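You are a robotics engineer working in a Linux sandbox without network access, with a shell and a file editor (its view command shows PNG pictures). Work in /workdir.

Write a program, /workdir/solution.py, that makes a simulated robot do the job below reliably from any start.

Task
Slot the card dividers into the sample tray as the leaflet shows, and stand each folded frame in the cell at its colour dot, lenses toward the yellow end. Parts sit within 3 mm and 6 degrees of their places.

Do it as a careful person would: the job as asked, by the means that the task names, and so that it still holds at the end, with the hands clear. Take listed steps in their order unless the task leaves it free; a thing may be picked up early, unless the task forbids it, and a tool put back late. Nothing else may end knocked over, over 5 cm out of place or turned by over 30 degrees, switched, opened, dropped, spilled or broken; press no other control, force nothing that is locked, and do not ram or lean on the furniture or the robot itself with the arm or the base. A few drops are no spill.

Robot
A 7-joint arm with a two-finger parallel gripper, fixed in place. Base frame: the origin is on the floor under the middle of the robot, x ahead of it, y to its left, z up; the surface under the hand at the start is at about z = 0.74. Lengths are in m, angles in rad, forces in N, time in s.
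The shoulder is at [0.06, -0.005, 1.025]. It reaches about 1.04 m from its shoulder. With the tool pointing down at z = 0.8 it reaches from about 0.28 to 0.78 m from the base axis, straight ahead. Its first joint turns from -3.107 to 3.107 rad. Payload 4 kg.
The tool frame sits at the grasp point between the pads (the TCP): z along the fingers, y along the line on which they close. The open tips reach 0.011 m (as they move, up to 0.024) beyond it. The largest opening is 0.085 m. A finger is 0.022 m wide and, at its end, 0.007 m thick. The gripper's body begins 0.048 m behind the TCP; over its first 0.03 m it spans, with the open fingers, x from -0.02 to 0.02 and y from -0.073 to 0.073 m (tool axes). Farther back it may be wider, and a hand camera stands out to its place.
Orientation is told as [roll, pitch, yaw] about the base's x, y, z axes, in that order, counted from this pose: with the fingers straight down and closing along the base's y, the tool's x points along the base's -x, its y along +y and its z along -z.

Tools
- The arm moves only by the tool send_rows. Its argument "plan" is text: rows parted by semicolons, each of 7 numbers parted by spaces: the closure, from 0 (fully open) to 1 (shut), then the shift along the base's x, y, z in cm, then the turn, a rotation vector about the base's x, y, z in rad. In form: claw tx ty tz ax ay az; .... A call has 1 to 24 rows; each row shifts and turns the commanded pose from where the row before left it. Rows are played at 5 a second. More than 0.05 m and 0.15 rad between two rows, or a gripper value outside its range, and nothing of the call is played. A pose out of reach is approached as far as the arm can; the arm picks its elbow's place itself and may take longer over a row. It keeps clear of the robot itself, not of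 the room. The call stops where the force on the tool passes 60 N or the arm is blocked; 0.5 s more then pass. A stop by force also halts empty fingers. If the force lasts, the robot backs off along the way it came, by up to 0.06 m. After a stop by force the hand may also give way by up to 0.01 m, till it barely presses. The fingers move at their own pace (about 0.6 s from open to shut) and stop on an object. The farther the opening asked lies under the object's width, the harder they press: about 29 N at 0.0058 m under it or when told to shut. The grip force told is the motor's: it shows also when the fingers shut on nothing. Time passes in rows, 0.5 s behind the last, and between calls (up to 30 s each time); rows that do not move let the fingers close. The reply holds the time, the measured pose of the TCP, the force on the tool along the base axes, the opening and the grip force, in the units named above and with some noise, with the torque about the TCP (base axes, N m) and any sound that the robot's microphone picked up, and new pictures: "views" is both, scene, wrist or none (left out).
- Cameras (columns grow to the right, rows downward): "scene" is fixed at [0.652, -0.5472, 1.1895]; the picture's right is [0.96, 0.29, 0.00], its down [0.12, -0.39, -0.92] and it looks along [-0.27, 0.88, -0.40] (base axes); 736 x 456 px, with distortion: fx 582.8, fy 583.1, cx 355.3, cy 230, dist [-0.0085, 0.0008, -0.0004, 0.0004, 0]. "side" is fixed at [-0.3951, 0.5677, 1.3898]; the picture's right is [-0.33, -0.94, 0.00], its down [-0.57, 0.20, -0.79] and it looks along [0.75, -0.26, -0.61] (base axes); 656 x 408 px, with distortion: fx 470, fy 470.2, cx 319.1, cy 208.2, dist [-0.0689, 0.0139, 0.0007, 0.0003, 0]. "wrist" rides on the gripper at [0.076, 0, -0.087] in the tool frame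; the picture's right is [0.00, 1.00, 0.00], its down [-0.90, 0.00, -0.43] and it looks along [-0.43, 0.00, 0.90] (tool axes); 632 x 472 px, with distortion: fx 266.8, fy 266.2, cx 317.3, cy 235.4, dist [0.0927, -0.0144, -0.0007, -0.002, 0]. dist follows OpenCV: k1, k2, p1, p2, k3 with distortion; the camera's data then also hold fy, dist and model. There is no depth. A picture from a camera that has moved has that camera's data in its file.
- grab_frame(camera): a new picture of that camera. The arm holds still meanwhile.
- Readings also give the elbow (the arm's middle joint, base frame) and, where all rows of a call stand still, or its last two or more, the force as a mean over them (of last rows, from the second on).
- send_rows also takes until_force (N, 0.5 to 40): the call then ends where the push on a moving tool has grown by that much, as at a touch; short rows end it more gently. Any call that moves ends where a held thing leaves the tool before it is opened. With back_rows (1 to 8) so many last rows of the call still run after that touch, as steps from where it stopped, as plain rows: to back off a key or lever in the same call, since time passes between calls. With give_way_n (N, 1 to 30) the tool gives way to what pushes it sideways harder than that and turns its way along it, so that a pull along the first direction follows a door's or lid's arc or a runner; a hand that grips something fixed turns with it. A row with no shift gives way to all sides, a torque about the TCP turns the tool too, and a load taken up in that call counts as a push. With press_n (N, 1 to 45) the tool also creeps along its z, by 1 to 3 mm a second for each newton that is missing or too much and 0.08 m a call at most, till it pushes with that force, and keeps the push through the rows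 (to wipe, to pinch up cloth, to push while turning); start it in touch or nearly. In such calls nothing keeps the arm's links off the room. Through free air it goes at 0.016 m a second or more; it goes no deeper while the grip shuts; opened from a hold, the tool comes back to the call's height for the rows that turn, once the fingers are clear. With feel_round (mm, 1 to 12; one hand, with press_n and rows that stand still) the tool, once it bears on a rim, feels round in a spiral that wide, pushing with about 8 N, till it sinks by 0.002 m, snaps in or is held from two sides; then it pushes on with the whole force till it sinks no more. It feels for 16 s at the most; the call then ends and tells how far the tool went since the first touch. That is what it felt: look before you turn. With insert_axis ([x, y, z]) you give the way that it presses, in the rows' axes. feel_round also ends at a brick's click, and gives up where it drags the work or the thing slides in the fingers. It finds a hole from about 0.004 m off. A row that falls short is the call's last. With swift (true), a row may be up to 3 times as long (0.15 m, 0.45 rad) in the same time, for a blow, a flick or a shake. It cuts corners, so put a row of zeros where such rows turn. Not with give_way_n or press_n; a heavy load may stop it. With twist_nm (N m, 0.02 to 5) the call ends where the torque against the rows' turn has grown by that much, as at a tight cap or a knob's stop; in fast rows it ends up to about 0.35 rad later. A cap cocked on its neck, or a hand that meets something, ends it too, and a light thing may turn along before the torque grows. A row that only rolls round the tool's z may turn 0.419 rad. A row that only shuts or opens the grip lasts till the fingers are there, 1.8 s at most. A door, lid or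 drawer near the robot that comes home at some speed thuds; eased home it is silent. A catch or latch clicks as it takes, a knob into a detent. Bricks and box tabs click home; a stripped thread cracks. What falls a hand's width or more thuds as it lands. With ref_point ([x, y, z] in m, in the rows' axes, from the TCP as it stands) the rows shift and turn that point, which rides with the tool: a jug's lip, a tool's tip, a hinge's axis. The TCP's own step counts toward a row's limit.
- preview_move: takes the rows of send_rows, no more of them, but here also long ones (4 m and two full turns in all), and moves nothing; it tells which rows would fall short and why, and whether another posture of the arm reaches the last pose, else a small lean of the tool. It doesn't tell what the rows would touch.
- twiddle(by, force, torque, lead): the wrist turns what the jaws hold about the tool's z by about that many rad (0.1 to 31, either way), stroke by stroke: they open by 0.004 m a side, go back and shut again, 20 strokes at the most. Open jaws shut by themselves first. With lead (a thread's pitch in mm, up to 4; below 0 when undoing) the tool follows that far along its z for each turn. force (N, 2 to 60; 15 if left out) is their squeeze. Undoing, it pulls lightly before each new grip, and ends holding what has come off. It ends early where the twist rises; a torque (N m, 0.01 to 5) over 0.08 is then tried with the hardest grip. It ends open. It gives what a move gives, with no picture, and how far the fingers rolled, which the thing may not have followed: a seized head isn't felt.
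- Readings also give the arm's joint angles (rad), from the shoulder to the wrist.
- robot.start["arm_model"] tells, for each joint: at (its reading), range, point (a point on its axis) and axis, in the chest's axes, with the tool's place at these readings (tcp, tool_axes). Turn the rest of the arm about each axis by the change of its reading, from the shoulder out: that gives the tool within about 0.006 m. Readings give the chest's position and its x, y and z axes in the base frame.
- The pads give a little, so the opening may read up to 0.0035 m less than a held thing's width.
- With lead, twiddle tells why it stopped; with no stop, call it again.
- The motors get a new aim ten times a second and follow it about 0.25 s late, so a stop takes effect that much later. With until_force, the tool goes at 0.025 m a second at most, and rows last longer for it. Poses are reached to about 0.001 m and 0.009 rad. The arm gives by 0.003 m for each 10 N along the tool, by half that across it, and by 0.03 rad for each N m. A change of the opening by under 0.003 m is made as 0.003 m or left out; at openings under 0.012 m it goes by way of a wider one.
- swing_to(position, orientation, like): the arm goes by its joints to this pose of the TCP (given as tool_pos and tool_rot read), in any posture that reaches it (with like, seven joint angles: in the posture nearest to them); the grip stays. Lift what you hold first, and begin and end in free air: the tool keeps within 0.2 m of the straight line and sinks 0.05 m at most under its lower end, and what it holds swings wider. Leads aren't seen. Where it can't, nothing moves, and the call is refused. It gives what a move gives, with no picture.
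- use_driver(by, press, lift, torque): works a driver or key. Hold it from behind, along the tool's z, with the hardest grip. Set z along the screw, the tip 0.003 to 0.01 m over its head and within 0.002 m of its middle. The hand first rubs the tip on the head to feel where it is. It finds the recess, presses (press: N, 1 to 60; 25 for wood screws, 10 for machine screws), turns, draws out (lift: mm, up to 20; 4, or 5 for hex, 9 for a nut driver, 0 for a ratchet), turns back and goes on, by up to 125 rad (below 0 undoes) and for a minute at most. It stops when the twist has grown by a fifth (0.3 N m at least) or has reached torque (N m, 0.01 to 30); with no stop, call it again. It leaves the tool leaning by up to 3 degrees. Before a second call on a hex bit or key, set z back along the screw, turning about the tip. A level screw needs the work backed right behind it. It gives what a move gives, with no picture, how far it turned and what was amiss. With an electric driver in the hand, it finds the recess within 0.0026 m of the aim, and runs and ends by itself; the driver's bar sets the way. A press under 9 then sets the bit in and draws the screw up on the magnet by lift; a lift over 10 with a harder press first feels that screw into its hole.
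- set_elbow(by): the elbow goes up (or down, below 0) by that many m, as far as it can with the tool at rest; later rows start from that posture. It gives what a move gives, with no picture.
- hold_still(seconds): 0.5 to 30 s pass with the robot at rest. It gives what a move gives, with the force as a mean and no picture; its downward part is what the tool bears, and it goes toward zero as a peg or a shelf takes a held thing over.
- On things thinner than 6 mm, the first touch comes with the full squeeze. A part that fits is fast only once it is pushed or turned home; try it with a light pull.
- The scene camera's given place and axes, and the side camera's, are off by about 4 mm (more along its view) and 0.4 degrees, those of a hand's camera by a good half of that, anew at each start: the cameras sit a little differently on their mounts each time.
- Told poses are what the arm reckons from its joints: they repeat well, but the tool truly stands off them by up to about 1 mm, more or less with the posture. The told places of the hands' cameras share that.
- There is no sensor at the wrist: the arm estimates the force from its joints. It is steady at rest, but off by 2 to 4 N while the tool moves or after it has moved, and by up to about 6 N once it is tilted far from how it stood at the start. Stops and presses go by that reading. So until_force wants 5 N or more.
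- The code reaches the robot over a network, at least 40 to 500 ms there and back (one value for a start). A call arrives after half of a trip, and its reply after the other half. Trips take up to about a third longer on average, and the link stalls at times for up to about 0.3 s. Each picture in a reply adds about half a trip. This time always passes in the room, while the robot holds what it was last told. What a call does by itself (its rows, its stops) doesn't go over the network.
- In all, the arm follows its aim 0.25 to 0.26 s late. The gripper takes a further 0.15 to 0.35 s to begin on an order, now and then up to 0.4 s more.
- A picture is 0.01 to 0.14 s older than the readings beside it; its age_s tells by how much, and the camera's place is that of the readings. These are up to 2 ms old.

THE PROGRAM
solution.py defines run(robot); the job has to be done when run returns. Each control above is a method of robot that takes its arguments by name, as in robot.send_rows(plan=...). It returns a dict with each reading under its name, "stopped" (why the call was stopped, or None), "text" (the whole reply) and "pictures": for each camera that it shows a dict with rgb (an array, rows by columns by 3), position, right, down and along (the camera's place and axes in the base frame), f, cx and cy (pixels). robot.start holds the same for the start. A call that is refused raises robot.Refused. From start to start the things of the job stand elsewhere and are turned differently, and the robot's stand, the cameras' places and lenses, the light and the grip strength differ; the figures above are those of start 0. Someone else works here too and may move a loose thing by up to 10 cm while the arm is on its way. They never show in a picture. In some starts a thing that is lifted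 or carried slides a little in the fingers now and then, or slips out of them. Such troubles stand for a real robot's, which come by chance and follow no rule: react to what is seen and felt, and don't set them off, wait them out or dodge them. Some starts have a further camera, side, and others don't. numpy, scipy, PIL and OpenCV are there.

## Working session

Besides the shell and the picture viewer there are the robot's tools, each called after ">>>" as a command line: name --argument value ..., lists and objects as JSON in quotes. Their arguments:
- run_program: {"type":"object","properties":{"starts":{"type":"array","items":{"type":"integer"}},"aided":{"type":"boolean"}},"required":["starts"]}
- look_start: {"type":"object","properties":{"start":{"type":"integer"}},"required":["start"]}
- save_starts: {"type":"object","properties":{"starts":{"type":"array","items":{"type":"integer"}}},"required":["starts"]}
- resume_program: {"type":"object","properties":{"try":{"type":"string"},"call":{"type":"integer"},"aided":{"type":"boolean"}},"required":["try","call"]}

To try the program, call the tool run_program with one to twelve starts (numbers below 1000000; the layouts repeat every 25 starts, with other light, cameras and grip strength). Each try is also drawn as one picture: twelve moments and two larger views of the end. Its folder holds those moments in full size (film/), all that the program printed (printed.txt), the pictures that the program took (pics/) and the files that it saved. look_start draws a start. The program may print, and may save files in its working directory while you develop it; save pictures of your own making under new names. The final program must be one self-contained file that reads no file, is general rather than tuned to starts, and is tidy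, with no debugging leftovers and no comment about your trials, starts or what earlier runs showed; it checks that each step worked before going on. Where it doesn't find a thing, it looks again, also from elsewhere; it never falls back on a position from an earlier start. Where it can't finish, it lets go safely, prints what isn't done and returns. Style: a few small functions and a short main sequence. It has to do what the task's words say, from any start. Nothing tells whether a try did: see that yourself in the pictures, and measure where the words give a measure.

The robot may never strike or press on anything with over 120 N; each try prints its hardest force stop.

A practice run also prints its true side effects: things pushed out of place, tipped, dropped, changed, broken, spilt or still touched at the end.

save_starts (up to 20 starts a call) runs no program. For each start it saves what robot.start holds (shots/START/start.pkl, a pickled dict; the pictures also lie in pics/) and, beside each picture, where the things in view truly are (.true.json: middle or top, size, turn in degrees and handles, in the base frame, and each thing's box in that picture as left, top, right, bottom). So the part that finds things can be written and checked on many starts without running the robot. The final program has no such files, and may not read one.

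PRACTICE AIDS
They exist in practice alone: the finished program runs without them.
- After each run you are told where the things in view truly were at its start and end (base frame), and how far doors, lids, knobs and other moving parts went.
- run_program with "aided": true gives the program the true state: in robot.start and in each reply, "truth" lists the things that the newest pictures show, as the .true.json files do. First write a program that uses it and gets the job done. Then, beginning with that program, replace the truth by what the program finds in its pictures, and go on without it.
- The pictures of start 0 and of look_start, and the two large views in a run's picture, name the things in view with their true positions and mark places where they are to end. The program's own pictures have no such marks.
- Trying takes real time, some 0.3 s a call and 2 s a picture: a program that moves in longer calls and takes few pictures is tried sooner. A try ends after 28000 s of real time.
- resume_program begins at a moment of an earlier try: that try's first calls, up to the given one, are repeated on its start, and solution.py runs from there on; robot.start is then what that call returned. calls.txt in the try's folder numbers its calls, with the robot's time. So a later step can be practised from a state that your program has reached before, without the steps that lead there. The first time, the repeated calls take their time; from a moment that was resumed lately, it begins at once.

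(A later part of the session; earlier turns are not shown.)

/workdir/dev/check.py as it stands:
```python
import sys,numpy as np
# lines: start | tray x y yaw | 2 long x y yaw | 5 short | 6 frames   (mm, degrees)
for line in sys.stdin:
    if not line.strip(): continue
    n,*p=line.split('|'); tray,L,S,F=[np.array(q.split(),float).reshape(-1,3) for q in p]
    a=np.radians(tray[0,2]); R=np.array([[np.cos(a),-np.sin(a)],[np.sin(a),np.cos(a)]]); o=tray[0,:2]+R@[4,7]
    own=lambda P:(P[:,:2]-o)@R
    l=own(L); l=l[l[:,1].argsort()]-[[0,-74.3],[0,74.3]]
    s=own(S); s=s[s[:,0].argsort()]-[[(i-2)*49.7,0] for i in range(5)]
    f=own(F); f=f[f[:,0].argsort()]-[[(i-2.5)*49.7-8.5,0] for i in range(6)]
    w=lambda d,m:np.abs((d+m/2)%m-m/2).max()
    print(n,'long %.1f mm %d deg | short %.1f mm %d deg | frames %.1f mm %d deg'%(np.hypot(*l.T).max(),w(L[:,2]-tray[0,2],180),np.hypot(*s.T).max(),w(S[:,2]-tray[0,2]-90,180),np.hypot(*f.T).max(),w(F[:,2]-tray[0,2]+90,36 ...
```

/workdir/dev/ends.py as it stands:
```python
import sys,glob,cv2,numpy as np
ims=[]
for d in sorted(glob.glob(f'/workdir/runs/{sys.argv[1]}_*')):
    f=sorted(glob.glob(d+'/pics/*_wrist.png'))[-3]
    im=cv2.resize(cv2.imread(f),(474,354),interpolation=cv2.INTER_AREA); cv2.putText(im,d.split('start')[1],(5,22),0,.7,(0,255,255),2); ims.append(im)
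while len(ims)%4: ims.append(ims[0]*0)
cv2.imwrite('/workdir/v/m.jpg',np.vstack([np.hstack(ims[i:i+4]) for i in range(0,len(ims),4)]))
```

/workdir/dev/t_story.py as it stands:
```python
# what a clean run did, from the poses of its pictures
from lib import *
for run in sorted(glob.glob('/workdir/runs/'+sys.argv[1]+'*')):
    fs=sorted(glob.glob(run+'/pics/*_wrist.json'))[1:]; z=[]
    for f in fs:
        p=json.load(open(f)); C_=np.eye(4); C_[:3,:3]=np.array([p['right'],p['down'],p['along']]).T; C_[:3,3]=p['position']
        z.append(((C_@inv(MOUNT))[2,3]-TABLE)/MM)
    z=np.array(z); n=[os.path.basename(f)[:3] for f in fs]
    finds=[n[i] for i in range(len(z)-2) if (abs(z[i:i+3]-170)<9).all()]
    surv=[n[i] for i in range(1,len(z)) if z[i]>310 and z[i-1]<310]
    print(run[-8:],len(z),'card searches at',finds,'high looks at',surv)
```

View /workdir/v/m.jpg

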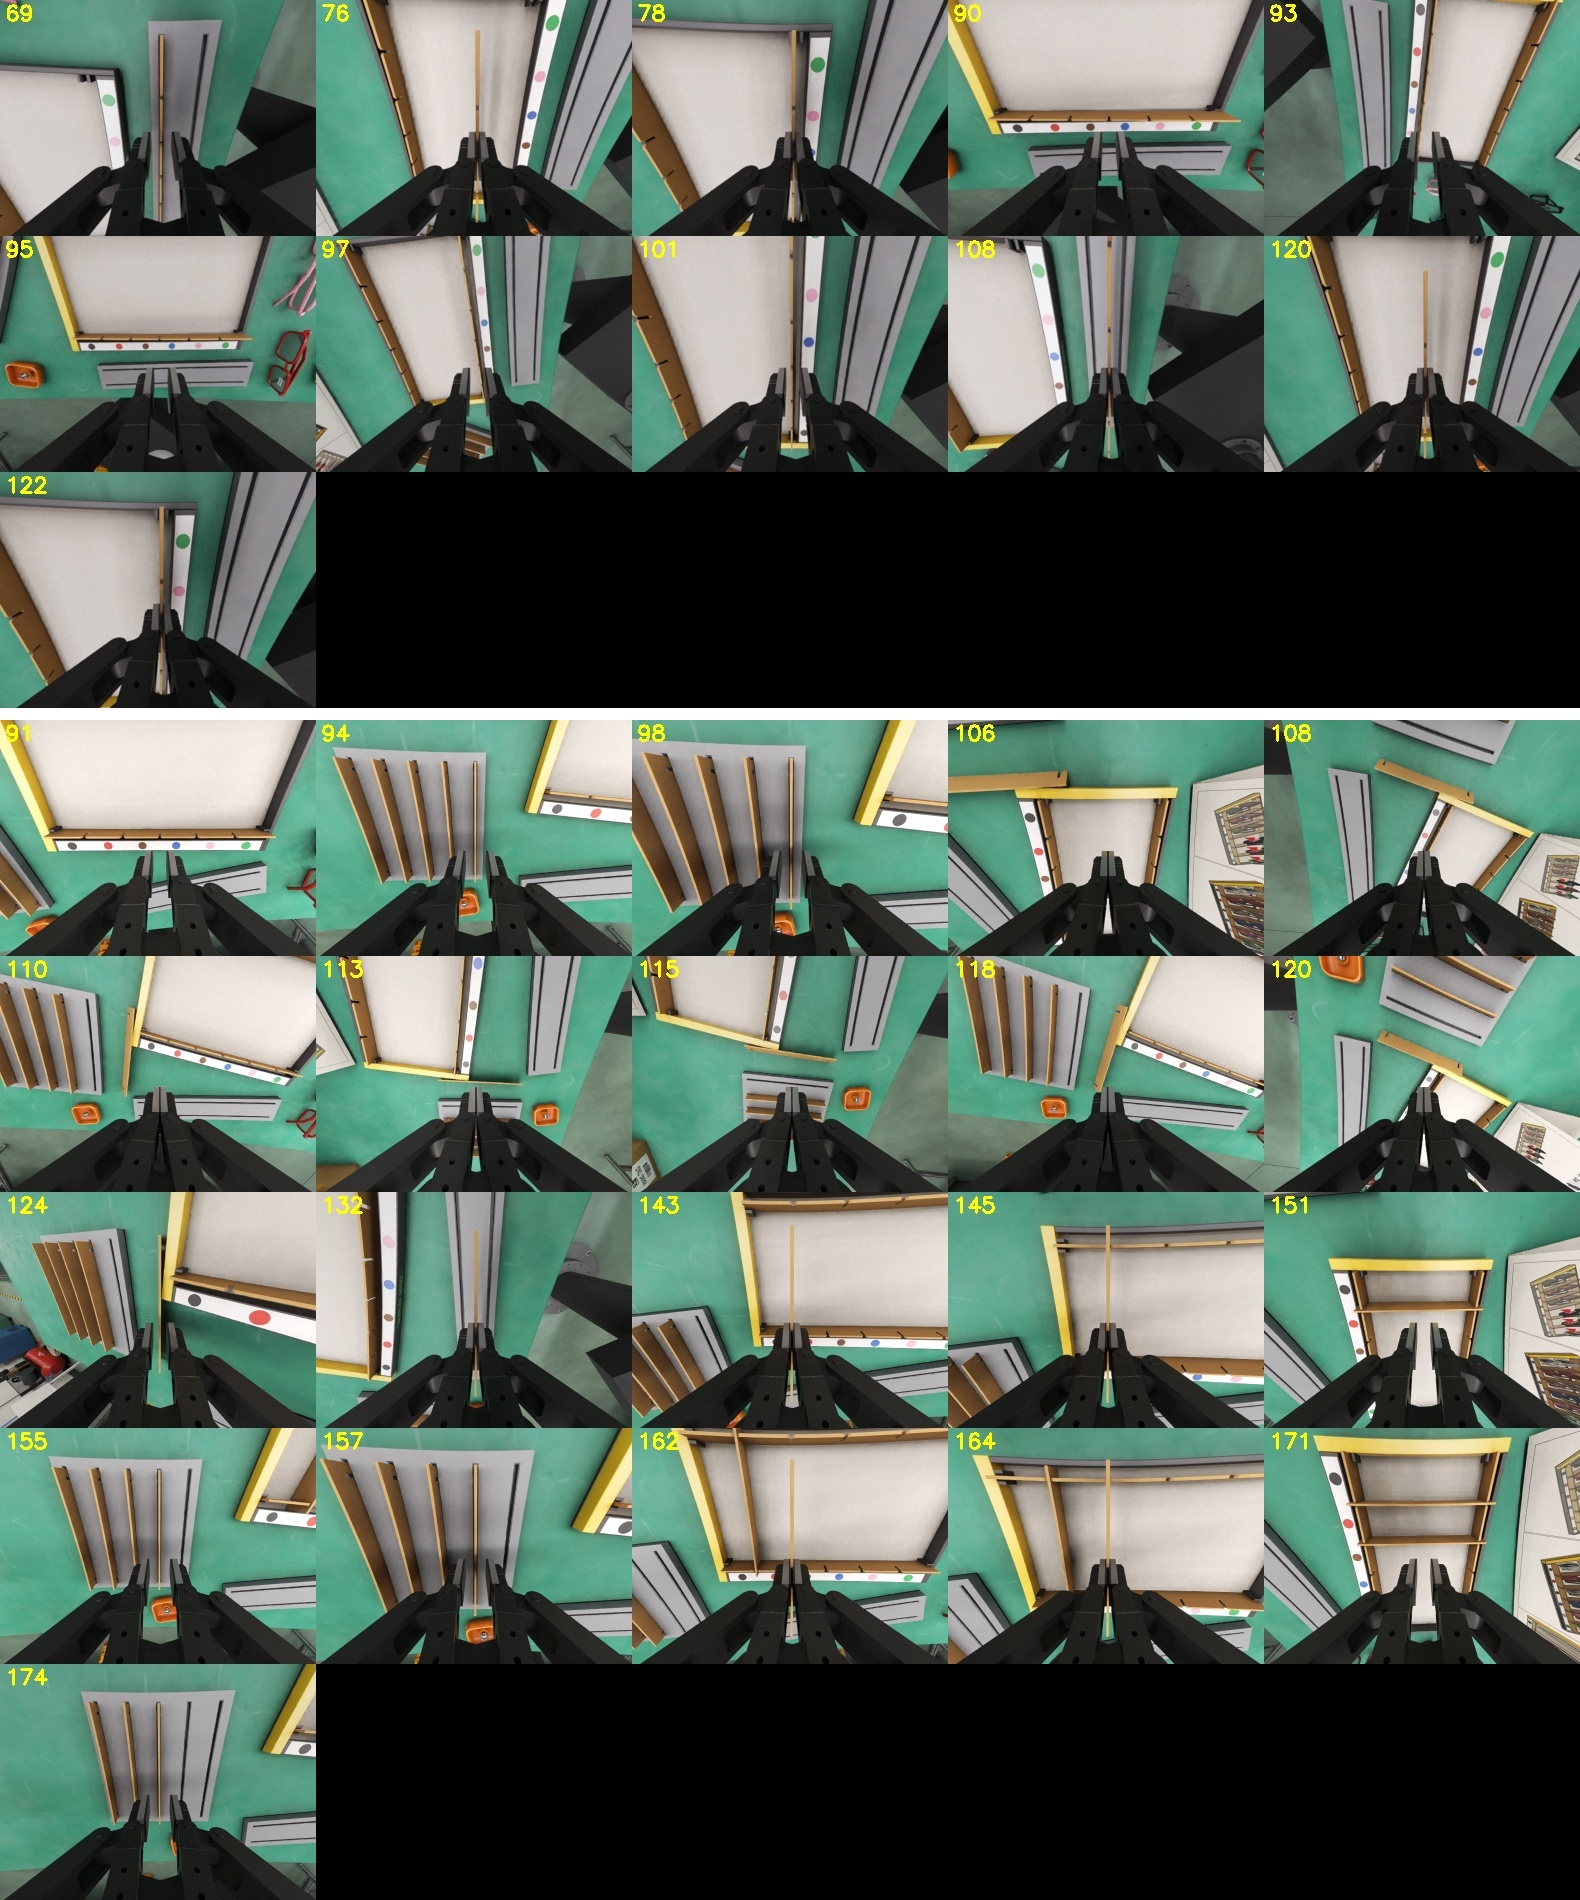

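>>> run_program --starts '[362,363,364,365,366,367,368,370,371,372,374,375]'

```text
start 362: the program ran to its end; ended at 589 s after 367 calls; force stops 0; side effects: none; picture: runs/081_start362/film.png
truly, at the start (base frame, m): sample tray middle [0.438, 0.426, 0.75], turned -44.0 degrees; long card divider middle [0.295, 0.246, 0.758], turned -45.0 degrees; long card divider middle [0.322, 0.273, 0.758], turned -45.0 degrees; short card divider middle [0.172, 0.632, 0.758], turned 43.0 degrees; short card divider middle [0.197, 0.605, 0.758], turned 43.0 degrees; short card divider middle [0.221, 0.579, 0.758], turned 43.0 degrees; short card divider middle [0.246, 0.552, 0.758], turned 43.0 degrees; short card divider middle [0.27, 0.526, 0.758], turned 43.0 degrees; sample frame middle [0.723, 0.166, 0.761], turned 41.0 degrees; sample frame middle [0.518, 0.179, 0.761], turned -148.0 degrees; sample frame middle [0.808, 0.14, 0.761], turned -148.0 degrees; sample frame middle [0.768, -0.054, 0.761], turned -133.0 degrees; sample frame middle [0.659, 0.263, 0.761], turned 17.0 degrees; sample frame middle [0.596, -0.007, 0.761], turned -38.0 degrees; steel test ball middle [0.107, 0.468, 0.752], turned -45.0 degrees; odds tin middle [0.107, 0.468, 0.749], turned -45.0 degrees
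truly, at the end (base frame, m): sample tray middle [0.438, 0.426, 0.75], turned -44.0 degrees; long card divider middle [0.393, 0.376, 0.758], turned 136.0 degrees; long card divider middle [0.496, 0.482, 0.758], turned 136.0 degrees; short card divider middle [0.515, 0.359, 0.758], turned 46.0 degrees; short card divider middle [0.48, 0.394, 0.758], turned 46.0 degrees; short card divider middle [0.444, 0.429, 0.758], turned 46.0 degrees; short card divider middle [0.409, 0.463, 0.758], turned 46.0 degrees; short card divider middle [0.374, 0.498, 0.758], turned 46.0 degrees; sample frame middle [0.351, 0.521, 0.765], turned -134.0 degrees; sample frame middle [0.387, 0.487, 0.765], turned -135.0 degrees; sample frame middle [0.422, 0.451, 0.765], turned -134.0 degrees; sample frame middle [0.457, 0.417, 0.765], turned -134.0 degrees; sample frame middle [0.493, 0.382, 0.765], turned -134.0 degrees; sample frame middle [0.529, 0.345, 0.765], turned -134.0 degrees; left temple middle [0.506, 0.374, 0.77], turned to 8.0 degrees (shut 8.0, open 90.0); right temple middle [0.53, 0.339, 0.77], turned to 0.0 degrees (shut 0.0, open 90.0)
truly, parts that move: right temple turns from 0 (shut) to 90 (open) degrees: 0 at the start, 0 to 0 on the way, 0 at the end; left temple turns from 8 (shut) to 90 (open) degrees: 8 at the start, 8 to 8 on the way, 8 at the end

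start 363: the program ran to its end; ended at 554 s after 338 calls; force stops 0; side effects: none; picture: runs/081_start363/film.png
truly, at the start (base frame, m): sample tray middle [0.416, 0.476, 0.75], turned -35.0 degrees; long card divider middle [0.215, 0.333, 0.758], turned -52.0 degrees; long card divider middle [0.245, 0.356, 0.758], turned -52.0 degrees; short card divider middle [0.117, 0.771, 0.758], turned 41.0 degrees; short card divider middle [0.141, 0.744, 0.758], turned 41.0 degrees; short card divider middle [0.165, 0.717, 0.758], turned 41.0 degrees; short card divider middle [0.189, 0.69, 0.758], turned 41.0 degrees; short card divider middle [0.212, 0.663, 0.758], turned 41.0 degrees; sample frame middle [0.693, 0.249, 0.761], turned 107.0 degrees; sample frame middle [0.444, 0.182, 0.761], turned -138.0 degrees; sample frame middle [0.757, 0.15, 0.761], turned -116.0 degrees; sample frame middle [0.562, 0.096, 0.761], turned -169.0 degrees; sample frame middle [0.594, 0.313, 0.761], turned 25.0 degrees; sample frame middle [0.472, 0.149, 0.761], turned -127.0 degrees; right temple middle [0.474, 0.142, 0.766], turned to 0.0 degrees (shut 0.0, open 90.0); left temple middle [0.486, 0.142, 0.766], turned to 8.0 degrees (shut 8.0, open 90.0)
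truly, at the end (base frame, m): sample tray middle [0.416, 0.476, 0.75], turned -35.0 degrees; long card divider middle [0.464, 0.541, 0.758], turned 145.0 degrees; long card divider middle [0.38, 0.419, 0.758], turned 145.0 degrees; short card divider middle [0.503, 0.423, 0.758], turned 55.0 degrees; short card divider middle [0.463, 0.451, 0.758], turned 55.0 degrees; short card divider middle [0.422, 0.48, 0.758], turned 55.0 degrees; short card divider middle [0.382, 0.508, 0.758], turned 55.0 degrees; short card divider middle [0.341, 0.537, 0.758], turned 55.0 degrees; sample frame middle [0.315, 0.555, 0.765], turned -125.0 degrees; sample frame middle [0.356, 0.527, 0.765], turned -125.0 degrees; sample frame middle [0.395, 0.499, 0.765], turned -125.0 degrees; sample frame middle [0.436, 0.47, 0.765], turned -124.0 degrees; sample frame middle [0.477, 0.441, 0.765], turned -125.0 degrees; sample frame middle [0.518, 0.413, 0.765], turned -125.0 degrees; left temple middle [0.491, 0.435, 0.77], turned to 8.0 degrees (shut 8.0, open 90.0); right temple middle [0.521, 0.407, 0.77], turned to 0.0 degrees (shut 0.0, open 90.0)
truly, parts that move: right temple turns from 0 (shut) to 90 (open) degrees: 0 at the start, 0 to 0 on the way, 0 at the end; left temple turns from 8 (shut) to 90 (open) degrees: 8 at the start, 8 to 8 on the way, 8 at the end; left temple turns from 8 (shut) to 90 (open) degrees: 8 at the start, 8 to 8 on the way, 8 at the end; left temple turns from 8 (shut) to 90 (open) degrees: 8 at the start, 8 to 8 on the way, 8 at the end

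start 364: the program ran to its end; ended at 545 s after 344 calls; force stops 0; side effects: none; picture: runs/081_start364/film.png
truly, at the start (base frame, m): sample tray middle [0.393, 0.507, 0.75], turned -58.0 degrees; long card divider middle [0.211, 0.329, 0.758], turned -44.0 degrees; long card divider middle [0.238, 0.356, 0.758], turned -44.0 degrees; short card divider middle [0.093, 0.738, 0.758], turned 36.0 degrees; short card divider middle [0.114, 0.709, 0.758], turned 36.0 degrees; short card divider middle [0.135, 0.68, 0.758], turned 36.0 degrees; short card divider middle [0.156, 0.651, 0.758], turned 36.0 degrees; short card divider middle [0.178, 0.622, 0.758], turned 36.0 degrees; sample frame middle [0.623, 0.262, 0.761], turned -131.0 degrees; sample frame middle [0.432, 0.229, 0.761], turned -146.0 degrees; sample frame middle [0.79, 0.308, 0.761], turned 127.0 degrees; sample frame middle [0.595, 0.072, 0.761], turned 19.0 degrees; sample frame middle [0.629, 0.399, 0.761], turned -102.0 degrees; sample frame middle [0.513, 0.11, 0.761], turned -151.0 degrees; right temple middle [0.431, 0.222, 0.766], turned to 0.0 degrees (shut 0.0, open 90.0); left temple middle [0.443, 0.218, 0.766], turned to 8.0 degrees (shut 8.0, open 90.0)
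truly, at the end (base frame, m): sample tray middle [0.394, 0.506, 0.75], turned -58.0 degrees; long card divider middle [0.464, 0.546, 0.758], turned 122.0 degrees; long card divider middle [0.337, 0.468, 0.758], turned 122.0 degrees; short card divider middle [0.349, 0.591, 0.758], turned 32.0 degrees; short card divider middle [0.375, 0.549, 0.758], turned 32.0 degrees; short card divider middle [0.401, 0.506, 0.758], turned 32.0 degrees; short card divider middle [0.427, 0.464, 0.758], turned 32.0 degrees; short card divider middle [0.453, 0.423, 0.758], turned 32.0 degrees; sample frame middle [0.333, 0.617, 0.765], turned -148.0 degrees; sample frame middle [0.359, 0.577, 0.765], turned -148.0 degrees; sample frame middle [0.385, 0.535, 0.765], turned -148.0 degrees; sample frame middle [0.41, 0.492, 0.765], turned -148.0 degrees; sample frame middle [0.436, 0.45, 0.765], turned -148.0 degrees; sample frame middle [0.463, 0.408, 0.765], turned -148.0 degrees; left temple middle [0.473, 0.397, 0.77], turned to 8.0 degrees (shut 8.0, open 90.0); right temple middle [0.462, 0.401, 0.77], turned to 0.0 degrees (shut 0.0, open 90.0)
truly, parts that move: right temple turns from 0 (shut) to 90 (open) degrees: 0 at the start, 0 to 0 on the way, 0 at the end; left temple turns from 8 (shut) to 90 (open) degrees: 8 at the start, 8 to 8 on the way, 8 at the end

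start 365: the program ran to its end; ended at 1231 s after 579 calls; force stops 0; side effects: none; picture: runs/081_start365/film.png
truly, at the start (base frame, m): sample tray middle [0.459, 0.344, 0.75], turned -46.0 degrees; long card divider middle [0.269, 0.252, 0.758], turned -49.0 degrees; long card divider middle [0.298, 0.277, 0.758], turned -49.0 degrees; short card divider middle [0.224, 0.667, 0.758], turned 26.0 degrees; short card divider middle [0.239, 0.635, 0.758], turned 26.0 degrees; short card divider middle [0.255, 0.602, 0.758], turned 26.0 degrees; short card divider middle [0.27, 0.57, 0.758], turned 26.0 degrees; short card divider middle [0.286, 0.537, 0.758], turned 26.0 degrees; sample frame middle [0.621, 0.241, 0.761], turned 40.0 degrees; sample frame middle [0.517, 0.117, 0.761], turned -147.0 degrees; sample frame middle [0.808, 0.116, 0.761], turned 90.0 degrees; sample frame middle [0.667, 0.002, 0.761], turned -73.0 degrees; sample frame middle [0.688, 0.357, 0.761], turned 104.0 degrees; sample frame middle [0.576, 0.063, 0.761], turned -142.0 degrees; steel test ball middle [0.146, 0.425, 0.752], turned -77.0 degrees; odds tin middle [0.146, 0.425, 0.749], turned -77.0 degrees
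truly, at the end (base frame, m): sample tray middle [0.462, 0.343, 0.75], turned -46.0 degrees; long card divider middle [0.522, 0.397, 0.758], turned -46.0 degrees; long card divider middle [0.415, 0.293, 0.758], turned 134.0 degrees; short card divider middle [0.537, 0.274, 0.758], turned 44.0 degrees; short card divider middle [0.503, 0.309, 0.758], turned 44.0 degrees; short card divider middle [0.469, 0.345, 0.758], turned 44.0 degrees; short card divider middle [0.434, 0.38, 0.758], turned 44.0 degrees; short card divider middle [0.4, 0.416, 0.758], turned 44.0 degrees; sample frame middle [0.377, 0.44, 0.765], turned -136.0 degrees; sample frame middle [0.413, 0.404, 0.765], turned -136.0 degrees; sample frame middle [0.446, 0.369, 0.765], turned -136.0 degrees; sample frame middle [0.481, 0.332, 0.765], turned -135.0 degrees; sample frame middle [0.515, 0.297, 0.765], turned -136.0 degrees; sample frame middle [0.55, 0.261, 0.765], turned -136.0 degrees; left temple middle [0.527, 0.288, 0.77], turned to 8.0 degrees (shut 8.0, open 90.0); right temple middle [0.516, 0.291, 0.77], turned to 0.0 degrees (shut 0.0, open 90.0)
truly, parts that move: right temple turns from 0 (shut) to 90 (open) degrees: 0 at the start, 0 to 0 on the way, 0 at the end; left temple turns from 8 (shut) to 90 (open) degrees: 8 at the start, 8 to 8 on the way, 8 at the end; left temple turns from 8 (shut) to 90 (open) degrees: 8 at the start, 8 to 8 on the way, 8 at the end; left temple turns from 8 (shut) to 90 (open) degrees: 8 at the start, 8 to 8 on the way, 8 at the end

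start 366: the program ran to its end; ended at 557 s after 339 calls; force stops 0; side effects: none; picture: runs/081_start366/film.png
truly, at the start (base frame, m): sample tray middle [0.437, 0.39, 0.75], turned -54.0 degrees; long card divider middle [0.321, 0.241, 0.758], turned -45.0 degrees; long card divider middle [0.347, 0.268, 0.758], turned -45.0 degrees; short card divider middle [0.137, 0.626, 0.758], turned 72.0 degrees; short card divider middle [0.171, 0.615, 0.758], turned 72.0 degrees; short card divider middle [0.206, 0.604, 0.758], turned 72.0 degrees; short card divider middle [0.24, 0.593, 0.758], turned 72.0 degrees; short card divider middle [0.274, 0.582, 0.758], turned 72.0 degrees; sample frame middle [0.69, 0.159, 0.761], turned -146.0 degrees; sample frame middle [0.5, 0.151, 0.761], turned -128.0 degrees; sample frame middle [0.753, 0.042, 0.761], turned 177.0 degrees; sample frame middle [0.659, -0.046, 0.761], turned 99.0 degrees; sample frame middle [0.662, 0.304, 0.761], turned -155.0 degrees; sample frame middle [0.563, 0.027, 0.761], turned 76.0 degrees; steel test ball middle [0.134, 0.411, 0.752], turned -69.0 degrees; odds tin middle [0.134, 0.411, 0.749], turned -69.0 degrees
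truly, at the end (base frame, m): sample tray middle [0.439, 0.387, 0.75], turned -54.0 degrees; long card divider middle [0.507, 0.432, 0.758], turned -54.0 degrees; long card divider middle [0.386, 0.344, 0.758], turned -54.0 degrees; short card divider middle [0.388, 0.468, 0.758], turned 36.0 degrees; short card divider middle [0.417, 0.428, 0.758], turned 36.0 degrees; short card divider middle [0.446, 0.388, 0.758], turned 36.0 degrees; short card divider middle [0.476, 0.348, 0.758], turned 36.0 degrees; short card divider middle [0.504, 0.308, 0.758], turned 36.0 degrees; sample frame middle [0.371, 0.494, 0.765], turned -144.0 degrees; sample frame middle [0.399, 0.455, 0.765], turned -144.0 degrees; sample frame middle [0.428, 0.414, 0.765], turned -144.0 degrees; sample frame middle [0.457, 0.375, 0.765], turned -144.0 degrees; sample frame middle [0.487, 0.334, 0.765], turned -144.0 degrees; sample frame middle [0.515, 0.293, 0.765], turned -144.0 degrees; left temple middle [0.498, 0.324, 0.77], turned to 8.0 degrees (shut 8.0, open 90.0); right temple middle [0.515, 0.287, 0.77], turned to 0.0 degrees (shut 0.0, open 90.0)
truly, parts that move: left temple turns from 8 (shut) to 90 (open) degrees: 8 at the start, 8 to 8 on the way, 8 at the end; right temple turns from 0 (shut) to 90 (open) degrees: 0 at the start, 0 to 0 on the way, 0 at the end; right temple turns from 0 (shut) to 90 (open) degrees: 0 at the start, 0 to 0 on the way, 0 at the end; right temple turns from 0 (shut) to 90 (open) degrees: 0 at the start, 0 to 0 on the way, 0 at the end

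start 367: the program ran to its end; ended at 532 s after 324 calls; force stops 0; side effects: none; picture: runs/081_start367/film.png
truly, at the start (base frame, m): sample tray middle [0.444, 0.346, 0.75], turned -35.0 degrees; long card divider middle [0.296, 0.177, 0.758], turned -53.0 degrees; long card divider middle [0.327, 0.2, 0.758], turned -53.0 degrees; short card divider middle [0.235, 0.645, 0.758], turned 34.0 degrees; short card divider middle [0.255, 0.615, 0.758], turned 34.0 degrees; short card divider middle [0.275, 0.585, 0.758], turned 34.0 degrees; short card divider middle [0.296, 0.556, 0.758], turned 34.0 degrees; short card divider middle [0.316, 0.526, 0.758], turned 34.0 degrees; sample frame middle [0.753, 0.131, 0.761], turned -137.0 degrees; sample frame middle [0.528, 0.069, 0.761], turned 62.0 degrees; sample frame middle [0.835, 0.104, 0.761], turned 36.0 degrees; sample frame middle [0.658, -0.136, 0.761], turned -90.0 degrees; sample frame middle [0.689, 0.217, 0.761], turned 58.0 degrees; sample frame middle [0.619, -0.025, 0.761], turned -160.0 degrees; left temple middle [0.513, 0.074, 0.766], turned to 8.0 degrees (shut 8.0, open 90.0); right temple middle [0.525, 0.075, 0.766], turned to 0.0 degrees (shut 0.0, open 90.0)
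truly, at the end (base frame, m): sample tray middle [0.445, 0.344, 0.75], turned -35.0 degrees; long card divider middle [0.494, 0.408, 0.758], turned -35.0 degrees; long card divider middle [0.408, 0.287, 0.758], turned -35.0 degrees; short card divider middle [0.37, 0.405, 0.758], turned 55.0 degrees; short card divider middle [0.41, 0.376, 0.758], turned 55.0 degrees; short card divider middle [0.451, 0.348, 0.758], turned 55.0 degrees; short card divider middle [0.491, 0.319, 0.758], turned 55.0 degrees; short card divider middle [0.532, 0.29, 0.758], turned 55.0 degrees; sample frame middle [0.344, 0.424, 0.765], turned -125.0 degrees; sample frame middle [0.385, 0.395, 0.765], turned -125.0 degrees; sample frame middle [0.426, 0.367, 0.765], turned -125.0 degrees; sample frame middle [0.465, 0.339, 0.765], turned -125.0 degrees; sample frame middle [0.506, 0.31, 0.765], turned -125.0 degrees; sample frame middle [0.547, 0.281, 0.765], turned -125.0 degrees; left temple middle [0.52, 0.304, 0.77], turned to 8.0 degrees (shut 8.0, open 90.0); right temple middle [0.508, 0.304, 0.77], turned to 0.0 degrees (shut 0.0, open 90.0)
truly, parts that move: left temple turns from 8 (shut) to 90 (open) degrees: 8 at the start, 8 to 8 on the way, 8 at the end; right temple turns from 0 (shut) to 90 (open) degrees: 0 at the start, 0 to 0.1 on the way, 0 at the end; right temple turns from 0 (shut) to 90 (open) degrees: 0 at the start, 0 to 0 on the way, 0 at the end; right temple turns from 0 (shut) to 90 (open) degrees: 0 at the start, 0 to 0 on the way, 0 at the end; right temple turns from 0 (shut) to 90 (open) degrees: 0 at the start, 0 to 0 on the way, 0 at the end; right temple turns from 0 (shut) to 90 (open) degrees: 0 at the start, 0 to 0 on the way, 0 at the end

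start 368: the program ran to its end; ended at 582 s after 327 calls; force stops 0; side effects: none; picture: runs/081_start368/film.png
truly, at the start (base frame, m): sample tray middle [0.411, 0.42, 0.75], turned -48.0 degrees; long card divider middle [0.257, 0.292, 0.758], turned -47.0 degrees; long card divider middle [0.285, 0.318, 0.758], turned -47.0 degrees; short card divider middle [0.189, 0.718, 0.758], turned 24.0 degrees; short card divider middle [0.203, 0.685, 0.758], turned 24.0 degrees; short card divider middle [0.218, 0.652, 0.758], turned 24.0 degrees; short card divider middle [0.233, 0.619, 0.758], turned 24.0 degrees; short card divider middle [0.247, 0.586, 0.758], turned 24.0 degrees; sample frame middle [0.763, 0.312, 0.761], turned -149.0 degrees; sample frame middle [0.482, 0.109, 0.761], turned 32.0 degrees; sample frame middle [0.706, 0.19, 0.761], turned 124.0 degrees; sample frame middle [0.709, 0.057, 0.761], turned 4.0 degrees; sample frame middle [0.623, 0.299, 0.761], turned 27.0 degrees; sample frame middle [0.595, 0.116, 0.761], turned 22.0 degrees; left temple middle [0.471, 0.12, 0.766], turned to 8.0 degrees (shut 8.0, open 90.0); right temple middle [0.482, 0.116, 0.766], turned to 0.0 degrees (shut 0.0, open 90.0)
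truly, at the end (base frame, m): sample tray middle [0.411, 0.419, 0.75], turned -48.0 degrees; long card divider middle [0.474, 0.47, 0.758], turned 131.0 degrees; long card divider middle [0.362, 0.372, 0.758], turned 131.0 degrees; short card divider middle [0.484, 0.347, 0.758], turned 42.0 degrees; short card divider middle [0.451, 0.384, 0.758], turned 42.0 degrees; short card divider middle [0.418, 0.421, 0.758], turned 42.0 degrees; short card divider middle [0.385, 0.458, 0.758], turned 41.0 degrees; short card divider middle [0.352, 0.495, 0.758], turned 42.0 degrees; sample frame middle [0.332, 0.52, 0.765], turned -138.0 degrees; sample frame middle [0.364, 0.483, 0.765], turned -138.0 degrees; sample frame middle [0.398, 0.446, 0.765], turned -138.0 degrees; sample frame middle [0.429, 0.408, 0.765], turned -138.0 degrees; sample frame middle [0.463, 0.372, 0.765], turned -138.0 degrees; sample frame middle [0.496, 0.334, 0.765], turned -138.0 degrees; left temple middle [0.476, 0.363, 0.77], turned to 8.0 degrees (shut 8.0, open 90.0); right temple middle [0.464, 0.365, 0.77], turned to 0.0 degrees (shut 0.0, open 90.0)
truly, parts that move: left temple turns from 8 (shut) to 90 (open) degrees: 8 at the start, 8 to 8 on the way, 8 at the end; right temple turns from 0 (shut) to 90 (open) degrees: 0 at the start, 0 to 0 on the way, 0 at the end

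start 370: the program ran to its end; ended at 530 s after 324 calls; force stops 0; side effects: none; picture: runs/081_start370/film.png
truly, at the start (base frame, m): sample tray middle [0.559, 0.306, 0.75], turned -42.0 degrees; long card divider middle [0.33, 0.179, 0.758], turned -46.0 degrees; long card divider middle [0.357, 0.206, 0.758], turned -46.0 degrees; short card divider middle [0.232, 0.553, 0.758], turned 77.0 degrees; short card divider middle [0.267, 0.545, 0.758], turned 77.0 degrees; short card divider middle [0.302, 0.537, 0.758], turned 77.0 degrees; short card divider middle [0.338, 0.529, 0.758], turned 77.0 degrees; short card divider middle [0.373, 0.52, 0.758], turned 77.0 degrees; sample frame middle [0.754, 0.055, 0.761], turned -136.0 degrees; sample frame middle [0.571, 0.021, 0.761], turned -153.0 degrees; sample frame middle [0.875, 0.217, 0.761], turned -150.0 degrees; sample frame middle [0.807, -0.092, 0.761], turned -106.0 degrees; sample frame middle [0.789, 0.261, 0.761], turned 43.0 degrees; sample frame middle [0.63, -0.007, 0.761], turned -130.0 degrees; long divider holder middle [0.343, 0.192, 0.746], turned -46.0 degrees; steel test ball middle [0.195, 0.341, 0.752], turned -47.0 degrees
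truly, at the end (base frame, m): sample tray middle [0.561, 0.305, 0.75], turned -42.0 degrees; long card divider middle [0.519, 0.252, 0.758], turned -42.0 degrees; long card divider middle [0.618, 0.362, 0.758], turned -42.0 degrees; short card divider middle [0.642, 0.241, 0.758], turned 48.0 degrees; short card divider middle [0.605, 0.274, 0.758], turned 48.0 degrees; short card divider middle [0.568, 0.307, 0.758], turned 48.0 degrees; short card divider middle [0.532, 0.34, 0.758], turned 48.0 degrees; short card divider middle [0.495, 0.373, 0.758], turned 48.0 degrees; sample frame middle [0.471, 0.396, 0.765], turned -132.0 degrees; sample frame middle [0.508, 0.363, 0.765], turned -132.0 degrees; sample frame middle [0.544, 0.328, 0.765], turned -132.0 degrees; sample frame middle [0.58, 0.296, 0.765], turned -132.0 degrees; sample frame middle [0.617, 0.262, 0.765], turned -132.0 degrees; sample frame middle [0.655, 0.229, 0.765], turned -132.0 degrees; left temple middle [0.631, 0.255, 0.77], turned to 8.0 degrees (shut 8.0, open 90.0); right temple middle [0.619, 0.256, 0.77], turned to 0.0 degrees (shut 0.0, open 90.0)
truly, parts that move: right temple turns from 0 (shut) to 90 (open) degrees: 0 at the start, 0 to 0 on the way, 0 at the end; left temple turns from 8 (shut) to 90 (open) degrees: 8 at the start, 8 to 8 on the way, 8 at the end

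start 371: the program ran to its end; ended at 588 s after 372 calls; force stops 0; side effects: none; picture: runs/081_start371/film.png
truly, at the start (base frame, m): sample tray middle [0.454, 0.471, 0.75], turned -63.0 degrees; long card divider middle [0.315, 0.309, 0.758], turned -47.0 degrees; long card divider middle [0.343, 0.335, 0.758], turned -47.0 degrees; short card divider middle [0.185, 0.74, 0.758], turned 29.0 degrees; short card divider middle [0.202, 0.708, 0.758], turned 29.0 degrees; short card divider middle [0.219, 0.677, 0.758], turned 29.0 degrees; short card divider middle [0.237, 0.645, 0.758], turned 29.0 degrees; short card divider middle [0.254, 0.614, 0.758], turned 29.0 degrees; sample frame middle [0.739, 0.261, 0.761], turned -139.0 degrees; sample frame middle [0.552, 0.253, 0.761], turned -125.0 degrees; sample frame middle [0.807, 0.129, 0.761], turned -31.0 degrees; sample frame middle [0.625, 0.044, 0.761], turned -154.0 degrees; sample frame middle [0.687, 0.336, 0.761], turned -178.0 degrees; sample frame middle [0.583, 0.216, 0.761], turned -139.0 degrees; steel test ball middle [0.16, 0.503, 0.752], turned -32.0 degrees; odds tin middle [0.16, 0.503, 0.749], turned -32.0 degrees
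truly, at the end (base frame, m): sample tray middle [0.456, 0.468, 0.75], turned -63.0 degrees; long card divider middle [0.529, 0.502, 0.758], turned 117.0 degrees; long card divider middle [0.397, 0.435, 0.758], turned -63.0 degrees; short card divider middle [0.508, 0.381, 0.758], turned 27.0 degrees; short card divider middle [0.485, 0.424, 0.758], turned 27.0 degrees; short card divider middle [0.463, 0.468, 0.758], turned 27.0 degrees; short card divider middle [0.44, 0.512, 0.758], turned 27.0 degrees; short card divider middle [0.418, 0.556, 0.758], turned 27.0 degrees; sample frame middle [0.403, 0.585, 0.765], turned -153.0 degrees; sample frame middle [0.427, 0.542, 0.765], turned -153.0 degrees; sample frame middle [0.449, 0.498, 0.765], turned -153.0 degrees; sample frame middle [0.472, 0.454, 0.765], turned -153.0 degrees; sample frame middle [0.493, 0.409, 0.765], turned -153.0 degrees; sample frame middle [0.516, 0.365, 0.765], turned -152.0 degrees; left temple middle [0.526, 0.353, 0.77], turned to 8.0 degrees (shut 8.0, open 90.0); right temple middle [0.515, 0.358, 0.77], turned to 0.0 degrees (shut 0.0, open 90.0)
truly, parts that move: left temple turns from 8 (shut) to 90 (open) degrees: 8 at the start, 8 to 8 on the way, 8 at the end; right temple turns from 0 (shut) to 90 (open) degrees: 0 at the start, 0 to 0.1 on the way, 0 at the end

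start 372: the program ran to its end; ended at 569 s after 364 calls; force stops 0; side effects: none; picture: runs/081_start372/film.png
truly, at the start (base frame, m): sample tray middle [0.395, 0.365, 0.75], turned -46.0 degrees; long card divider middle [0.217, 0.276, 0.758], turned -48.0 degrees; long card divider middle [0.245, 0.301, 0.758], turned -48.0 degrees; short card divider middle [0.111, 0.635, 0.758], turned 65.0 degrees; short card divider middle [0.143, 0.619, 0.758], turned 65.0 degrees; short card divider middle [0.176, 0.604, 0.758], turned 65.0 degrees; short card divider middle [0.209, 0.589, 0.758], turned 65.0 degrees; short card divider middle [0.241, 0.574, 0.758], turned 65.0 degrees; sample frame middle [0.608, 0.159, 0.761], turned 50.0 degrees; sample frame middle [0.426, 0.103, 0.761], turned -131.0 degrees; sample frame middle [0.775, 0.295, 0.761], turned 38.0 degrees; sample frame middle [0.705, 0.005, 0.761], turned 97.0 degrees; sample frame middle [0.599, 0.251, 0.761], turned 44.0 degrees; sample frame middle [0.529, 0.004, 0.761], turned 166.0 degrees; left temple middle [0.44, 0.095, 0.766], turned to 8.0 degrees (shut 8.0, open 90.0); right temple middle [0.428, 0.097, 0.766], turned to 0.0 degrees (shut 0.0, open 90.0)
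truly, at the end (base frame, m): sample tray middle [0.396, 0.365, 0.75], turned -46.0 degrees; long card divider middle [0.456, 0.419, 0.758], turned 134.0 degrees; long card divider middle [0.349, 0.316, 0.758], turned 134.0 degrees; short card divider middle [0.334, 0.439, 0.758], turned 44.0 degrees; short card divider middle [0.368, 0.403, 0.758], turned 44.0 degrees; short card divider middle [0.402, 0.367, 0.758], turned 44.0 degrees; short card divider middle [0.437, 0.332, 0.758], turned 44.0 degrees; short card divider middle [0.472, 0.296, 0.758], turned 44.0 degrees; sample frame middle [0.31, 0.462, 0.765], turned -135.0 degrees; sample frame middle [0.346, 0.427, 0.765], turned -136.0 degrees; sample frame middle [0.38, 0.392, 0.765], turned -135.0 degrees; sample frame middle [0.414, 0.355, 0.765], turned -136.0 degrees; sample frame middle [0.449, 0.321, 0.765], turned -135.0 degrees; sample frame middle [0.484, 0.285, 0.765], turned -136.0 degrees; left temple middle [0.323, 0.454, 0.77], turned to 8.0 degrees (shut 8.0, open 90.0); right temple middle [0.311, 0.456, 0.77], turned to 0.0 degrees (shut 0.0, open 90.0)
truly, parts that move: left temple turns from 8 (shut) to 90 (open) degrees: 8 at the start, 8 to 8 on the way, 8 at the end; right temple turns from 0 (shut) to 90 (open) degrees: 0 at the start, 0 to 0 on the way, 0 at the end; left temple turns from 8 (shut) to 90 (open) degrees: 8 at the start, 8 to 8 on the way, 8 at the end; left temple turns from 8 (shut) to 90 (open) degrees: 8 at the start, 8 to 8 on the way, 8 at the end; left temple turns from 8 (shut) to 90 (open) degrees: 8 at the start, 8 to 8 on the way, 8 at the end; left temple turns from 8 (shut) to 90 (open) degrees: 8 at the start, 8 to 8 on the way, 8 at the end

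start 374: the program ran to its end; ended at 645 s after 358 calls; force stops 0; side effects: none; picture: runs/081_start374/film.png
truly, at the start (base frame, m): sample tray middle [0.396, 0.455, 0.75], turned -58.0 degrees; long card divider middle [0.295, 0.244, 0.758], turned -38.0 degrees; long card divider middle [0.319, 0.273, 0.758], turned -38.0 degrees; short card divider middle [0.168, 0.743, 0.758], turned 53.0 degrees; short card divider middle [0.196, 0.722, 0.758], turned 53.0 degrees; short card divider middle [0.225, 0.7, 0.758], turned 53.0 degrees; short card divider middle [0.254, 0.679, 0.758], turned 53.0 degrees; short card divider middle [0.283, 0.657, 0.758], turned 53.0 degrees; sample frame middle [0.617, 0.338, 0.761], turned -136.0 degrees; sample frame middle [0.49, 0.174, 0.761], turned -133.0 degrees; sample frame middle [0.689, 0.169, 0.761], turned 129.0 degrees; sample frame middle [0.657, 0.009, 0.761], turned 59.0 degrees; sample frame middle [0.63, 0.29, 0.761], turned 42.0 degrees; sample frame middle [0.56, 0.114, 0.761], turned -148.0 degrees; long divider holder middle [0.307, 0.259, 0.746], turned -38.0 degrees; steel test ball middle [0.068, 0.501, 0.752], turned -45.0 degrees
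truly, at the end (base frame, m): sample tray middle [0.397, 0.453, 0.75], turned -58.0 degrees; long card divider middle [0.467, 0.493, 0.758], turned -58.0 degrees; long card divider middle [0.341, 0.415, 0.758], turned 122.0 degrees; short card divider middle [0.352, 0.538, 0.758], turned 32.0 degrees; short card divider middle [0.378, 0.496, 0.758], turned 32.0 degrees; short card divider middle [0.404, 0.454, 0.758], turned 32.0 degrees; short card divider middle [0.43, 0.412, 0.758], turned 32.0 degrees; short card divider middle [0.457, 0.37, 0.758], turned 32.0 degrees; sample frame middle [0.336, 0.566, 0.765], turned -148.0 degrees; sample frame middle [0.362, 0.523, 0.765], turned -148.0 degrees; sample frame middle [0.388, 0.481, 0.765], turned -148.0 degrees; sample frame middle [0.414, 0.439, 0.765], turned -148.0 degrees; sample frame middle [0.44, 0.398, 0.765], turned -148.0 degrees; sample frame middle [0.467, 0.355, 0.765], turned -148.0 degrees; left temple middle [0.478, 0.344, 0.77], turned to 8.0 degrees (shut 8.0, open 90.0); right temple middle [0.467, 0.349, 0.77], turned to 0.0 degrees (shut 0.0, open 90.0)
truly, parts that move: left temple turns from 8 (shut) to 90 (open) degrees: 8 at the start, 8 to 8 on the way, 8 at the end; right temple turns from 0 (shut) to 90 (open) degrees: 0 at the start, 0 to 0 on the way, 0 at the end

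start 375: the program ran to its end; ended at 558 s after 345 calls; force stops 0; side effects: none; picture: runs/081_start375/film.png
truly, at the start (base frame, m): sample tray middle [0.417, 0.396, 0.75], turned -42.0 degrees; long card divider middle [0.225, 0.283, 0.758], turned -41.0 degrees; long card divider middle [0.25, 0.312, 0.758], turned -41.0 degrees; short card divider middle [0.122, 0.648, 0.758], turned 45.0 degrees; short card divider middle [0.147, 0.623, 0.758], turned 45.0 degrees; short card divider middle [0.173, 0.597, 0.758], turned 45.0 degrees; short card divider middle [0.198, 0.572, 0.758], turned 45.0 degrees; short card divider middle [0.224, 0.547, 0.758], turned 45.0 degrees; sample frame middle [0.668, 0.261, 0.761], turned -145.0 degrees; sample frame middle [0.433, 0.104, 0.761], turned -148.0 degrees; sample frame middle [0.694, 0.167, 0.761], turned -138.0 degrees; sample frame middle [0.611, -0.003, 0.761], turned -158.0 degrees; sample frame middle [0.534, 0.228, 0.761], turned 52.0 degrees; sample frame middle [0.558, 0.125, 0.761], turned -142.0 degrees; steel test ball middle [0.046, 0.461, 0.752], turned -80.0 degrees; odds tin middle [0.046, 0.461, 0.749], turned -80.0 degrees
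truly, at the end (base frame, m): sample tray middle [0.42, 0.394, 0.75], turned -42.0 degrees; long card divider middle [0.476, 0.451, 0.758], turned 138.0 degrees; long card divider middle [0.376, 0.341, 0.758], turned 138.0 degrees; short card divider middle [0.499, 0.329, 0.758], turned 48.0 degrees; short card divider middle [0.463, 0.363, 0.758], turned 48.0 degrees; short card divider middle [0.426, 0.396, 0.758], turned 48.0 degrees; short card divider middle [0.39, 0.429, 0.758], turned 48.0 degrees; short card divider middle [0.353, 0.463, 0.758], turned 48.0 degrees; sample frame middle [0.33, 0.485, 0.765], turned -132.0 degrees; sample frame middle [0.367, 0.451, 0.765], turned -132.0 degrees; sample frame middle [0.404, 0.419, 0.765], turned -133.0 degrees; sample frame middle [0.44, 0.385, 0.765], turned -132.0 degrees; sample frame middle [0.476, 0.352, 0.765], turned -132.0 degrees; sample frame middle [0.513, 0.318, 0.765], turned -132.0 degrees; left temple middle [0.489, 0.344, 0.77], turned to 8.0 degrees (shut 8.0, open 90.0); right temple middle [0.514, 0.311, 0.77], turned to 0.0 degrees (shut 0.0, open 90.0)
truly, parts that move: left temple turns from 8 (shut) to 90 (open) degrees: 8 at the start, 8 to 8 on the way, 8 at the end; right temple turns from 0 (shut) to 90 (open) degrees: 0 at the start, 0 to 0.1 on the way, 0 at the end
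```

```bash
cd /workdir/dev && md5sum ../solution.py ../runs/081_start375/solution.py && python3 check.py <<'EOF'
362|438 426 -44|393 376 136 496 482 136|515 359 46 480 394 46 444 429 46 409 463 46 374 498 46|351 521 -134 387 487 -135 422 451 -134 457 417 -134 493 382 -134 529 345 -134
363|416 476 -35|464 541 145 380 419 145|503 423 55 463 451 55 422 480 55 382 508 55 341 537 55|315 555 -125 356 527 -125 395 499 -125 436 470 -124 477 441 -125 518 413 -125
364|394 506 -58|464 546 122 337 468 122|349 591 32 375 549 32 401 506 32 427 464 32 453 423 32|333 617 -148 359 577 -148 385 535 -148 410 492 -148 436 450 -148 463 408 -148
365|462 343 -46|522 397 -46 415 293 134|537 274 44 503 309 44 469 345 44 434 380 44 400 416 44|377 440 -136 413 404 -136 446 369 -136 481 332 -135 515 297 -136 550 261 -136
366|439 387 -54|507 432 -54 386 344 -54|388 468 36 417 428 36 446 388 36 476 348 36 504 308 36|371 494 -144 399 455 -144 428 414 -144 457 375 -144 487 334 -144 515 293 -144
367|445 344 -35|494 408 -35 408 287 -35|370 405 55 410 376 55 451 348 55 491 319 55 532 290 55|344 424 -125 385 395 -125 426 367 -125 465 339 -125 506 310 -125 547 281 -125
368|411 419 -48|474 470 131 362 372 131|484 347 42 451 384 42 418 421 42 385 458 41 352 495 42|332 520 -138 364 483 -138 398 446 -138 429 408 -138 463 372 -138 496 334 -138
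370|561 305 -42|519 252 -42 618 362 -42|642 241 48 605 274 48 568 307 48 532 340 48 495 373 48|471 396 -132 508 363 -132 544 328 -132 580 296 -132 617 262 -132 655 229 -132
371|456 468 -63|529 502 117 397 435 -63|508 381 27 485 424 27 463 468 27 440 512 27 418 556 27|403 585 -153 427 542 -153 449 498 -153 472 454 -153 493 409 -153 516 365 -152
372|396 365 -46|456 419 134 349 316 134|334 439 44 368 403 44 402 367 44 437 332 44 472 296 44|310 462 -135 346 427 -136 380 392 -135 414 355 -136 449 321 -135 484 285 -136
374|397 453 -58|467 493 -58 341 415 122|352 538 32 378 496 32 404 454 32 430 412 32 457 370 32|336 566 -148 362 523 -148 388 481 -148 414 439 -148 440 398 -148 467 355 -148
375|420 394 -42|476 451 138 376 341 138|499 329 48 463 363 48 426 396 48 390 429 48 353 463 48|330 485 -132 367 451 -132 404 419 -133 440 385 -132 476 352 -132 513 318 -132
EOF
cat ../runs/081_*/printed.txt; python3 t_story.py 081; python3 ends.py 081
```

```text
b0ebc9630fddf53aee921d60ed1f8c4a  ../solution.py
b0ebc9630fddf53aee921d60ed1f8c4a  ../runs/081_start375/solution.py
362 long 1.6 mm 0 deg | short 2.3 mm 0 deg | frames 2.9 mm 1 deg mean frame [ 0.4 -0.1]
363 long 2.0 mm 0 deg | short 1.8 mm 0 deg | frames 1.1 mm 1 deg mean frame [-0.  -0.2]
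364 long 2.3 mm 0 deg | short 2.0 mm 0 deg | frames 2.3 mm 0 deg mean frame [ 0.4 -0.1]
365 long 1.4 mm 0 deg | short 1.9 mm 0 deg | frames 1.2 mm 1 deg mean frame [ 0.3 -0.6]
366 long 0.9 mm 0 deg | short 1.5 mm 0 deg | frames 2.4 mm 0 deg mean frame [1.  0.3]
367 long 1.7 mm 0 deg | short 2.0 mm 0 deg | frames 1.2 mm 0 deg mean frame [-0.1  0.4]
368 long 1.9 mm 1 deg | short 1.4 mm 1 deg | frames 2.0 mm 0 deg mean frame [0.2 0.4]
370 long 0.8 mm 0 deg | short 1.1 mm 0 deg | frames 1.8 mm 0 deg mean frame [ 0.7 -0.5]
371 long 1.4 mm 0 deg | short 2.3 mm 0 deg | frames 1.2 mm 1 deg mean frame [-0.4 -0. ]
372 long 1.5 mm 0 deg | short 1.8 mm 0 deg | frames 1.7 mm 1 deg mean frame [-0.9 -0.1]
374 long 1.5 mm 0 deg | short 1.6 mm 0 deg | frames 1.3 mm 0 deg mean frame [0.5 0.4]
375 long 2.0 mm 0 deg | short 2.7 mm 0 deg | frames 1.5 mm 1 deg mean frame [ 0.6 -0.2]
start362 79 card searches at [] high looks at []
start363 78 card searches at [] high looks at []
start364 80 card searches at [] high looks at []
start365 138 card searches at ['054', '056', '059', '062', '086'] high looks at ['445', '514', '553']
start366 77 card searches at [] high looks at []
start367 77 card searches at [] high looks at []
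start368 77 card searches at [] high looks at []
start370 77 card searches at [] high looks at []
start371 85 card searches at ['093'] high looks at []
start372 79 card searches at [] high looks at []
start374 85 card searches at ['091'] high looks at []
start375 83 card searches at ['133'] high looks at []
```

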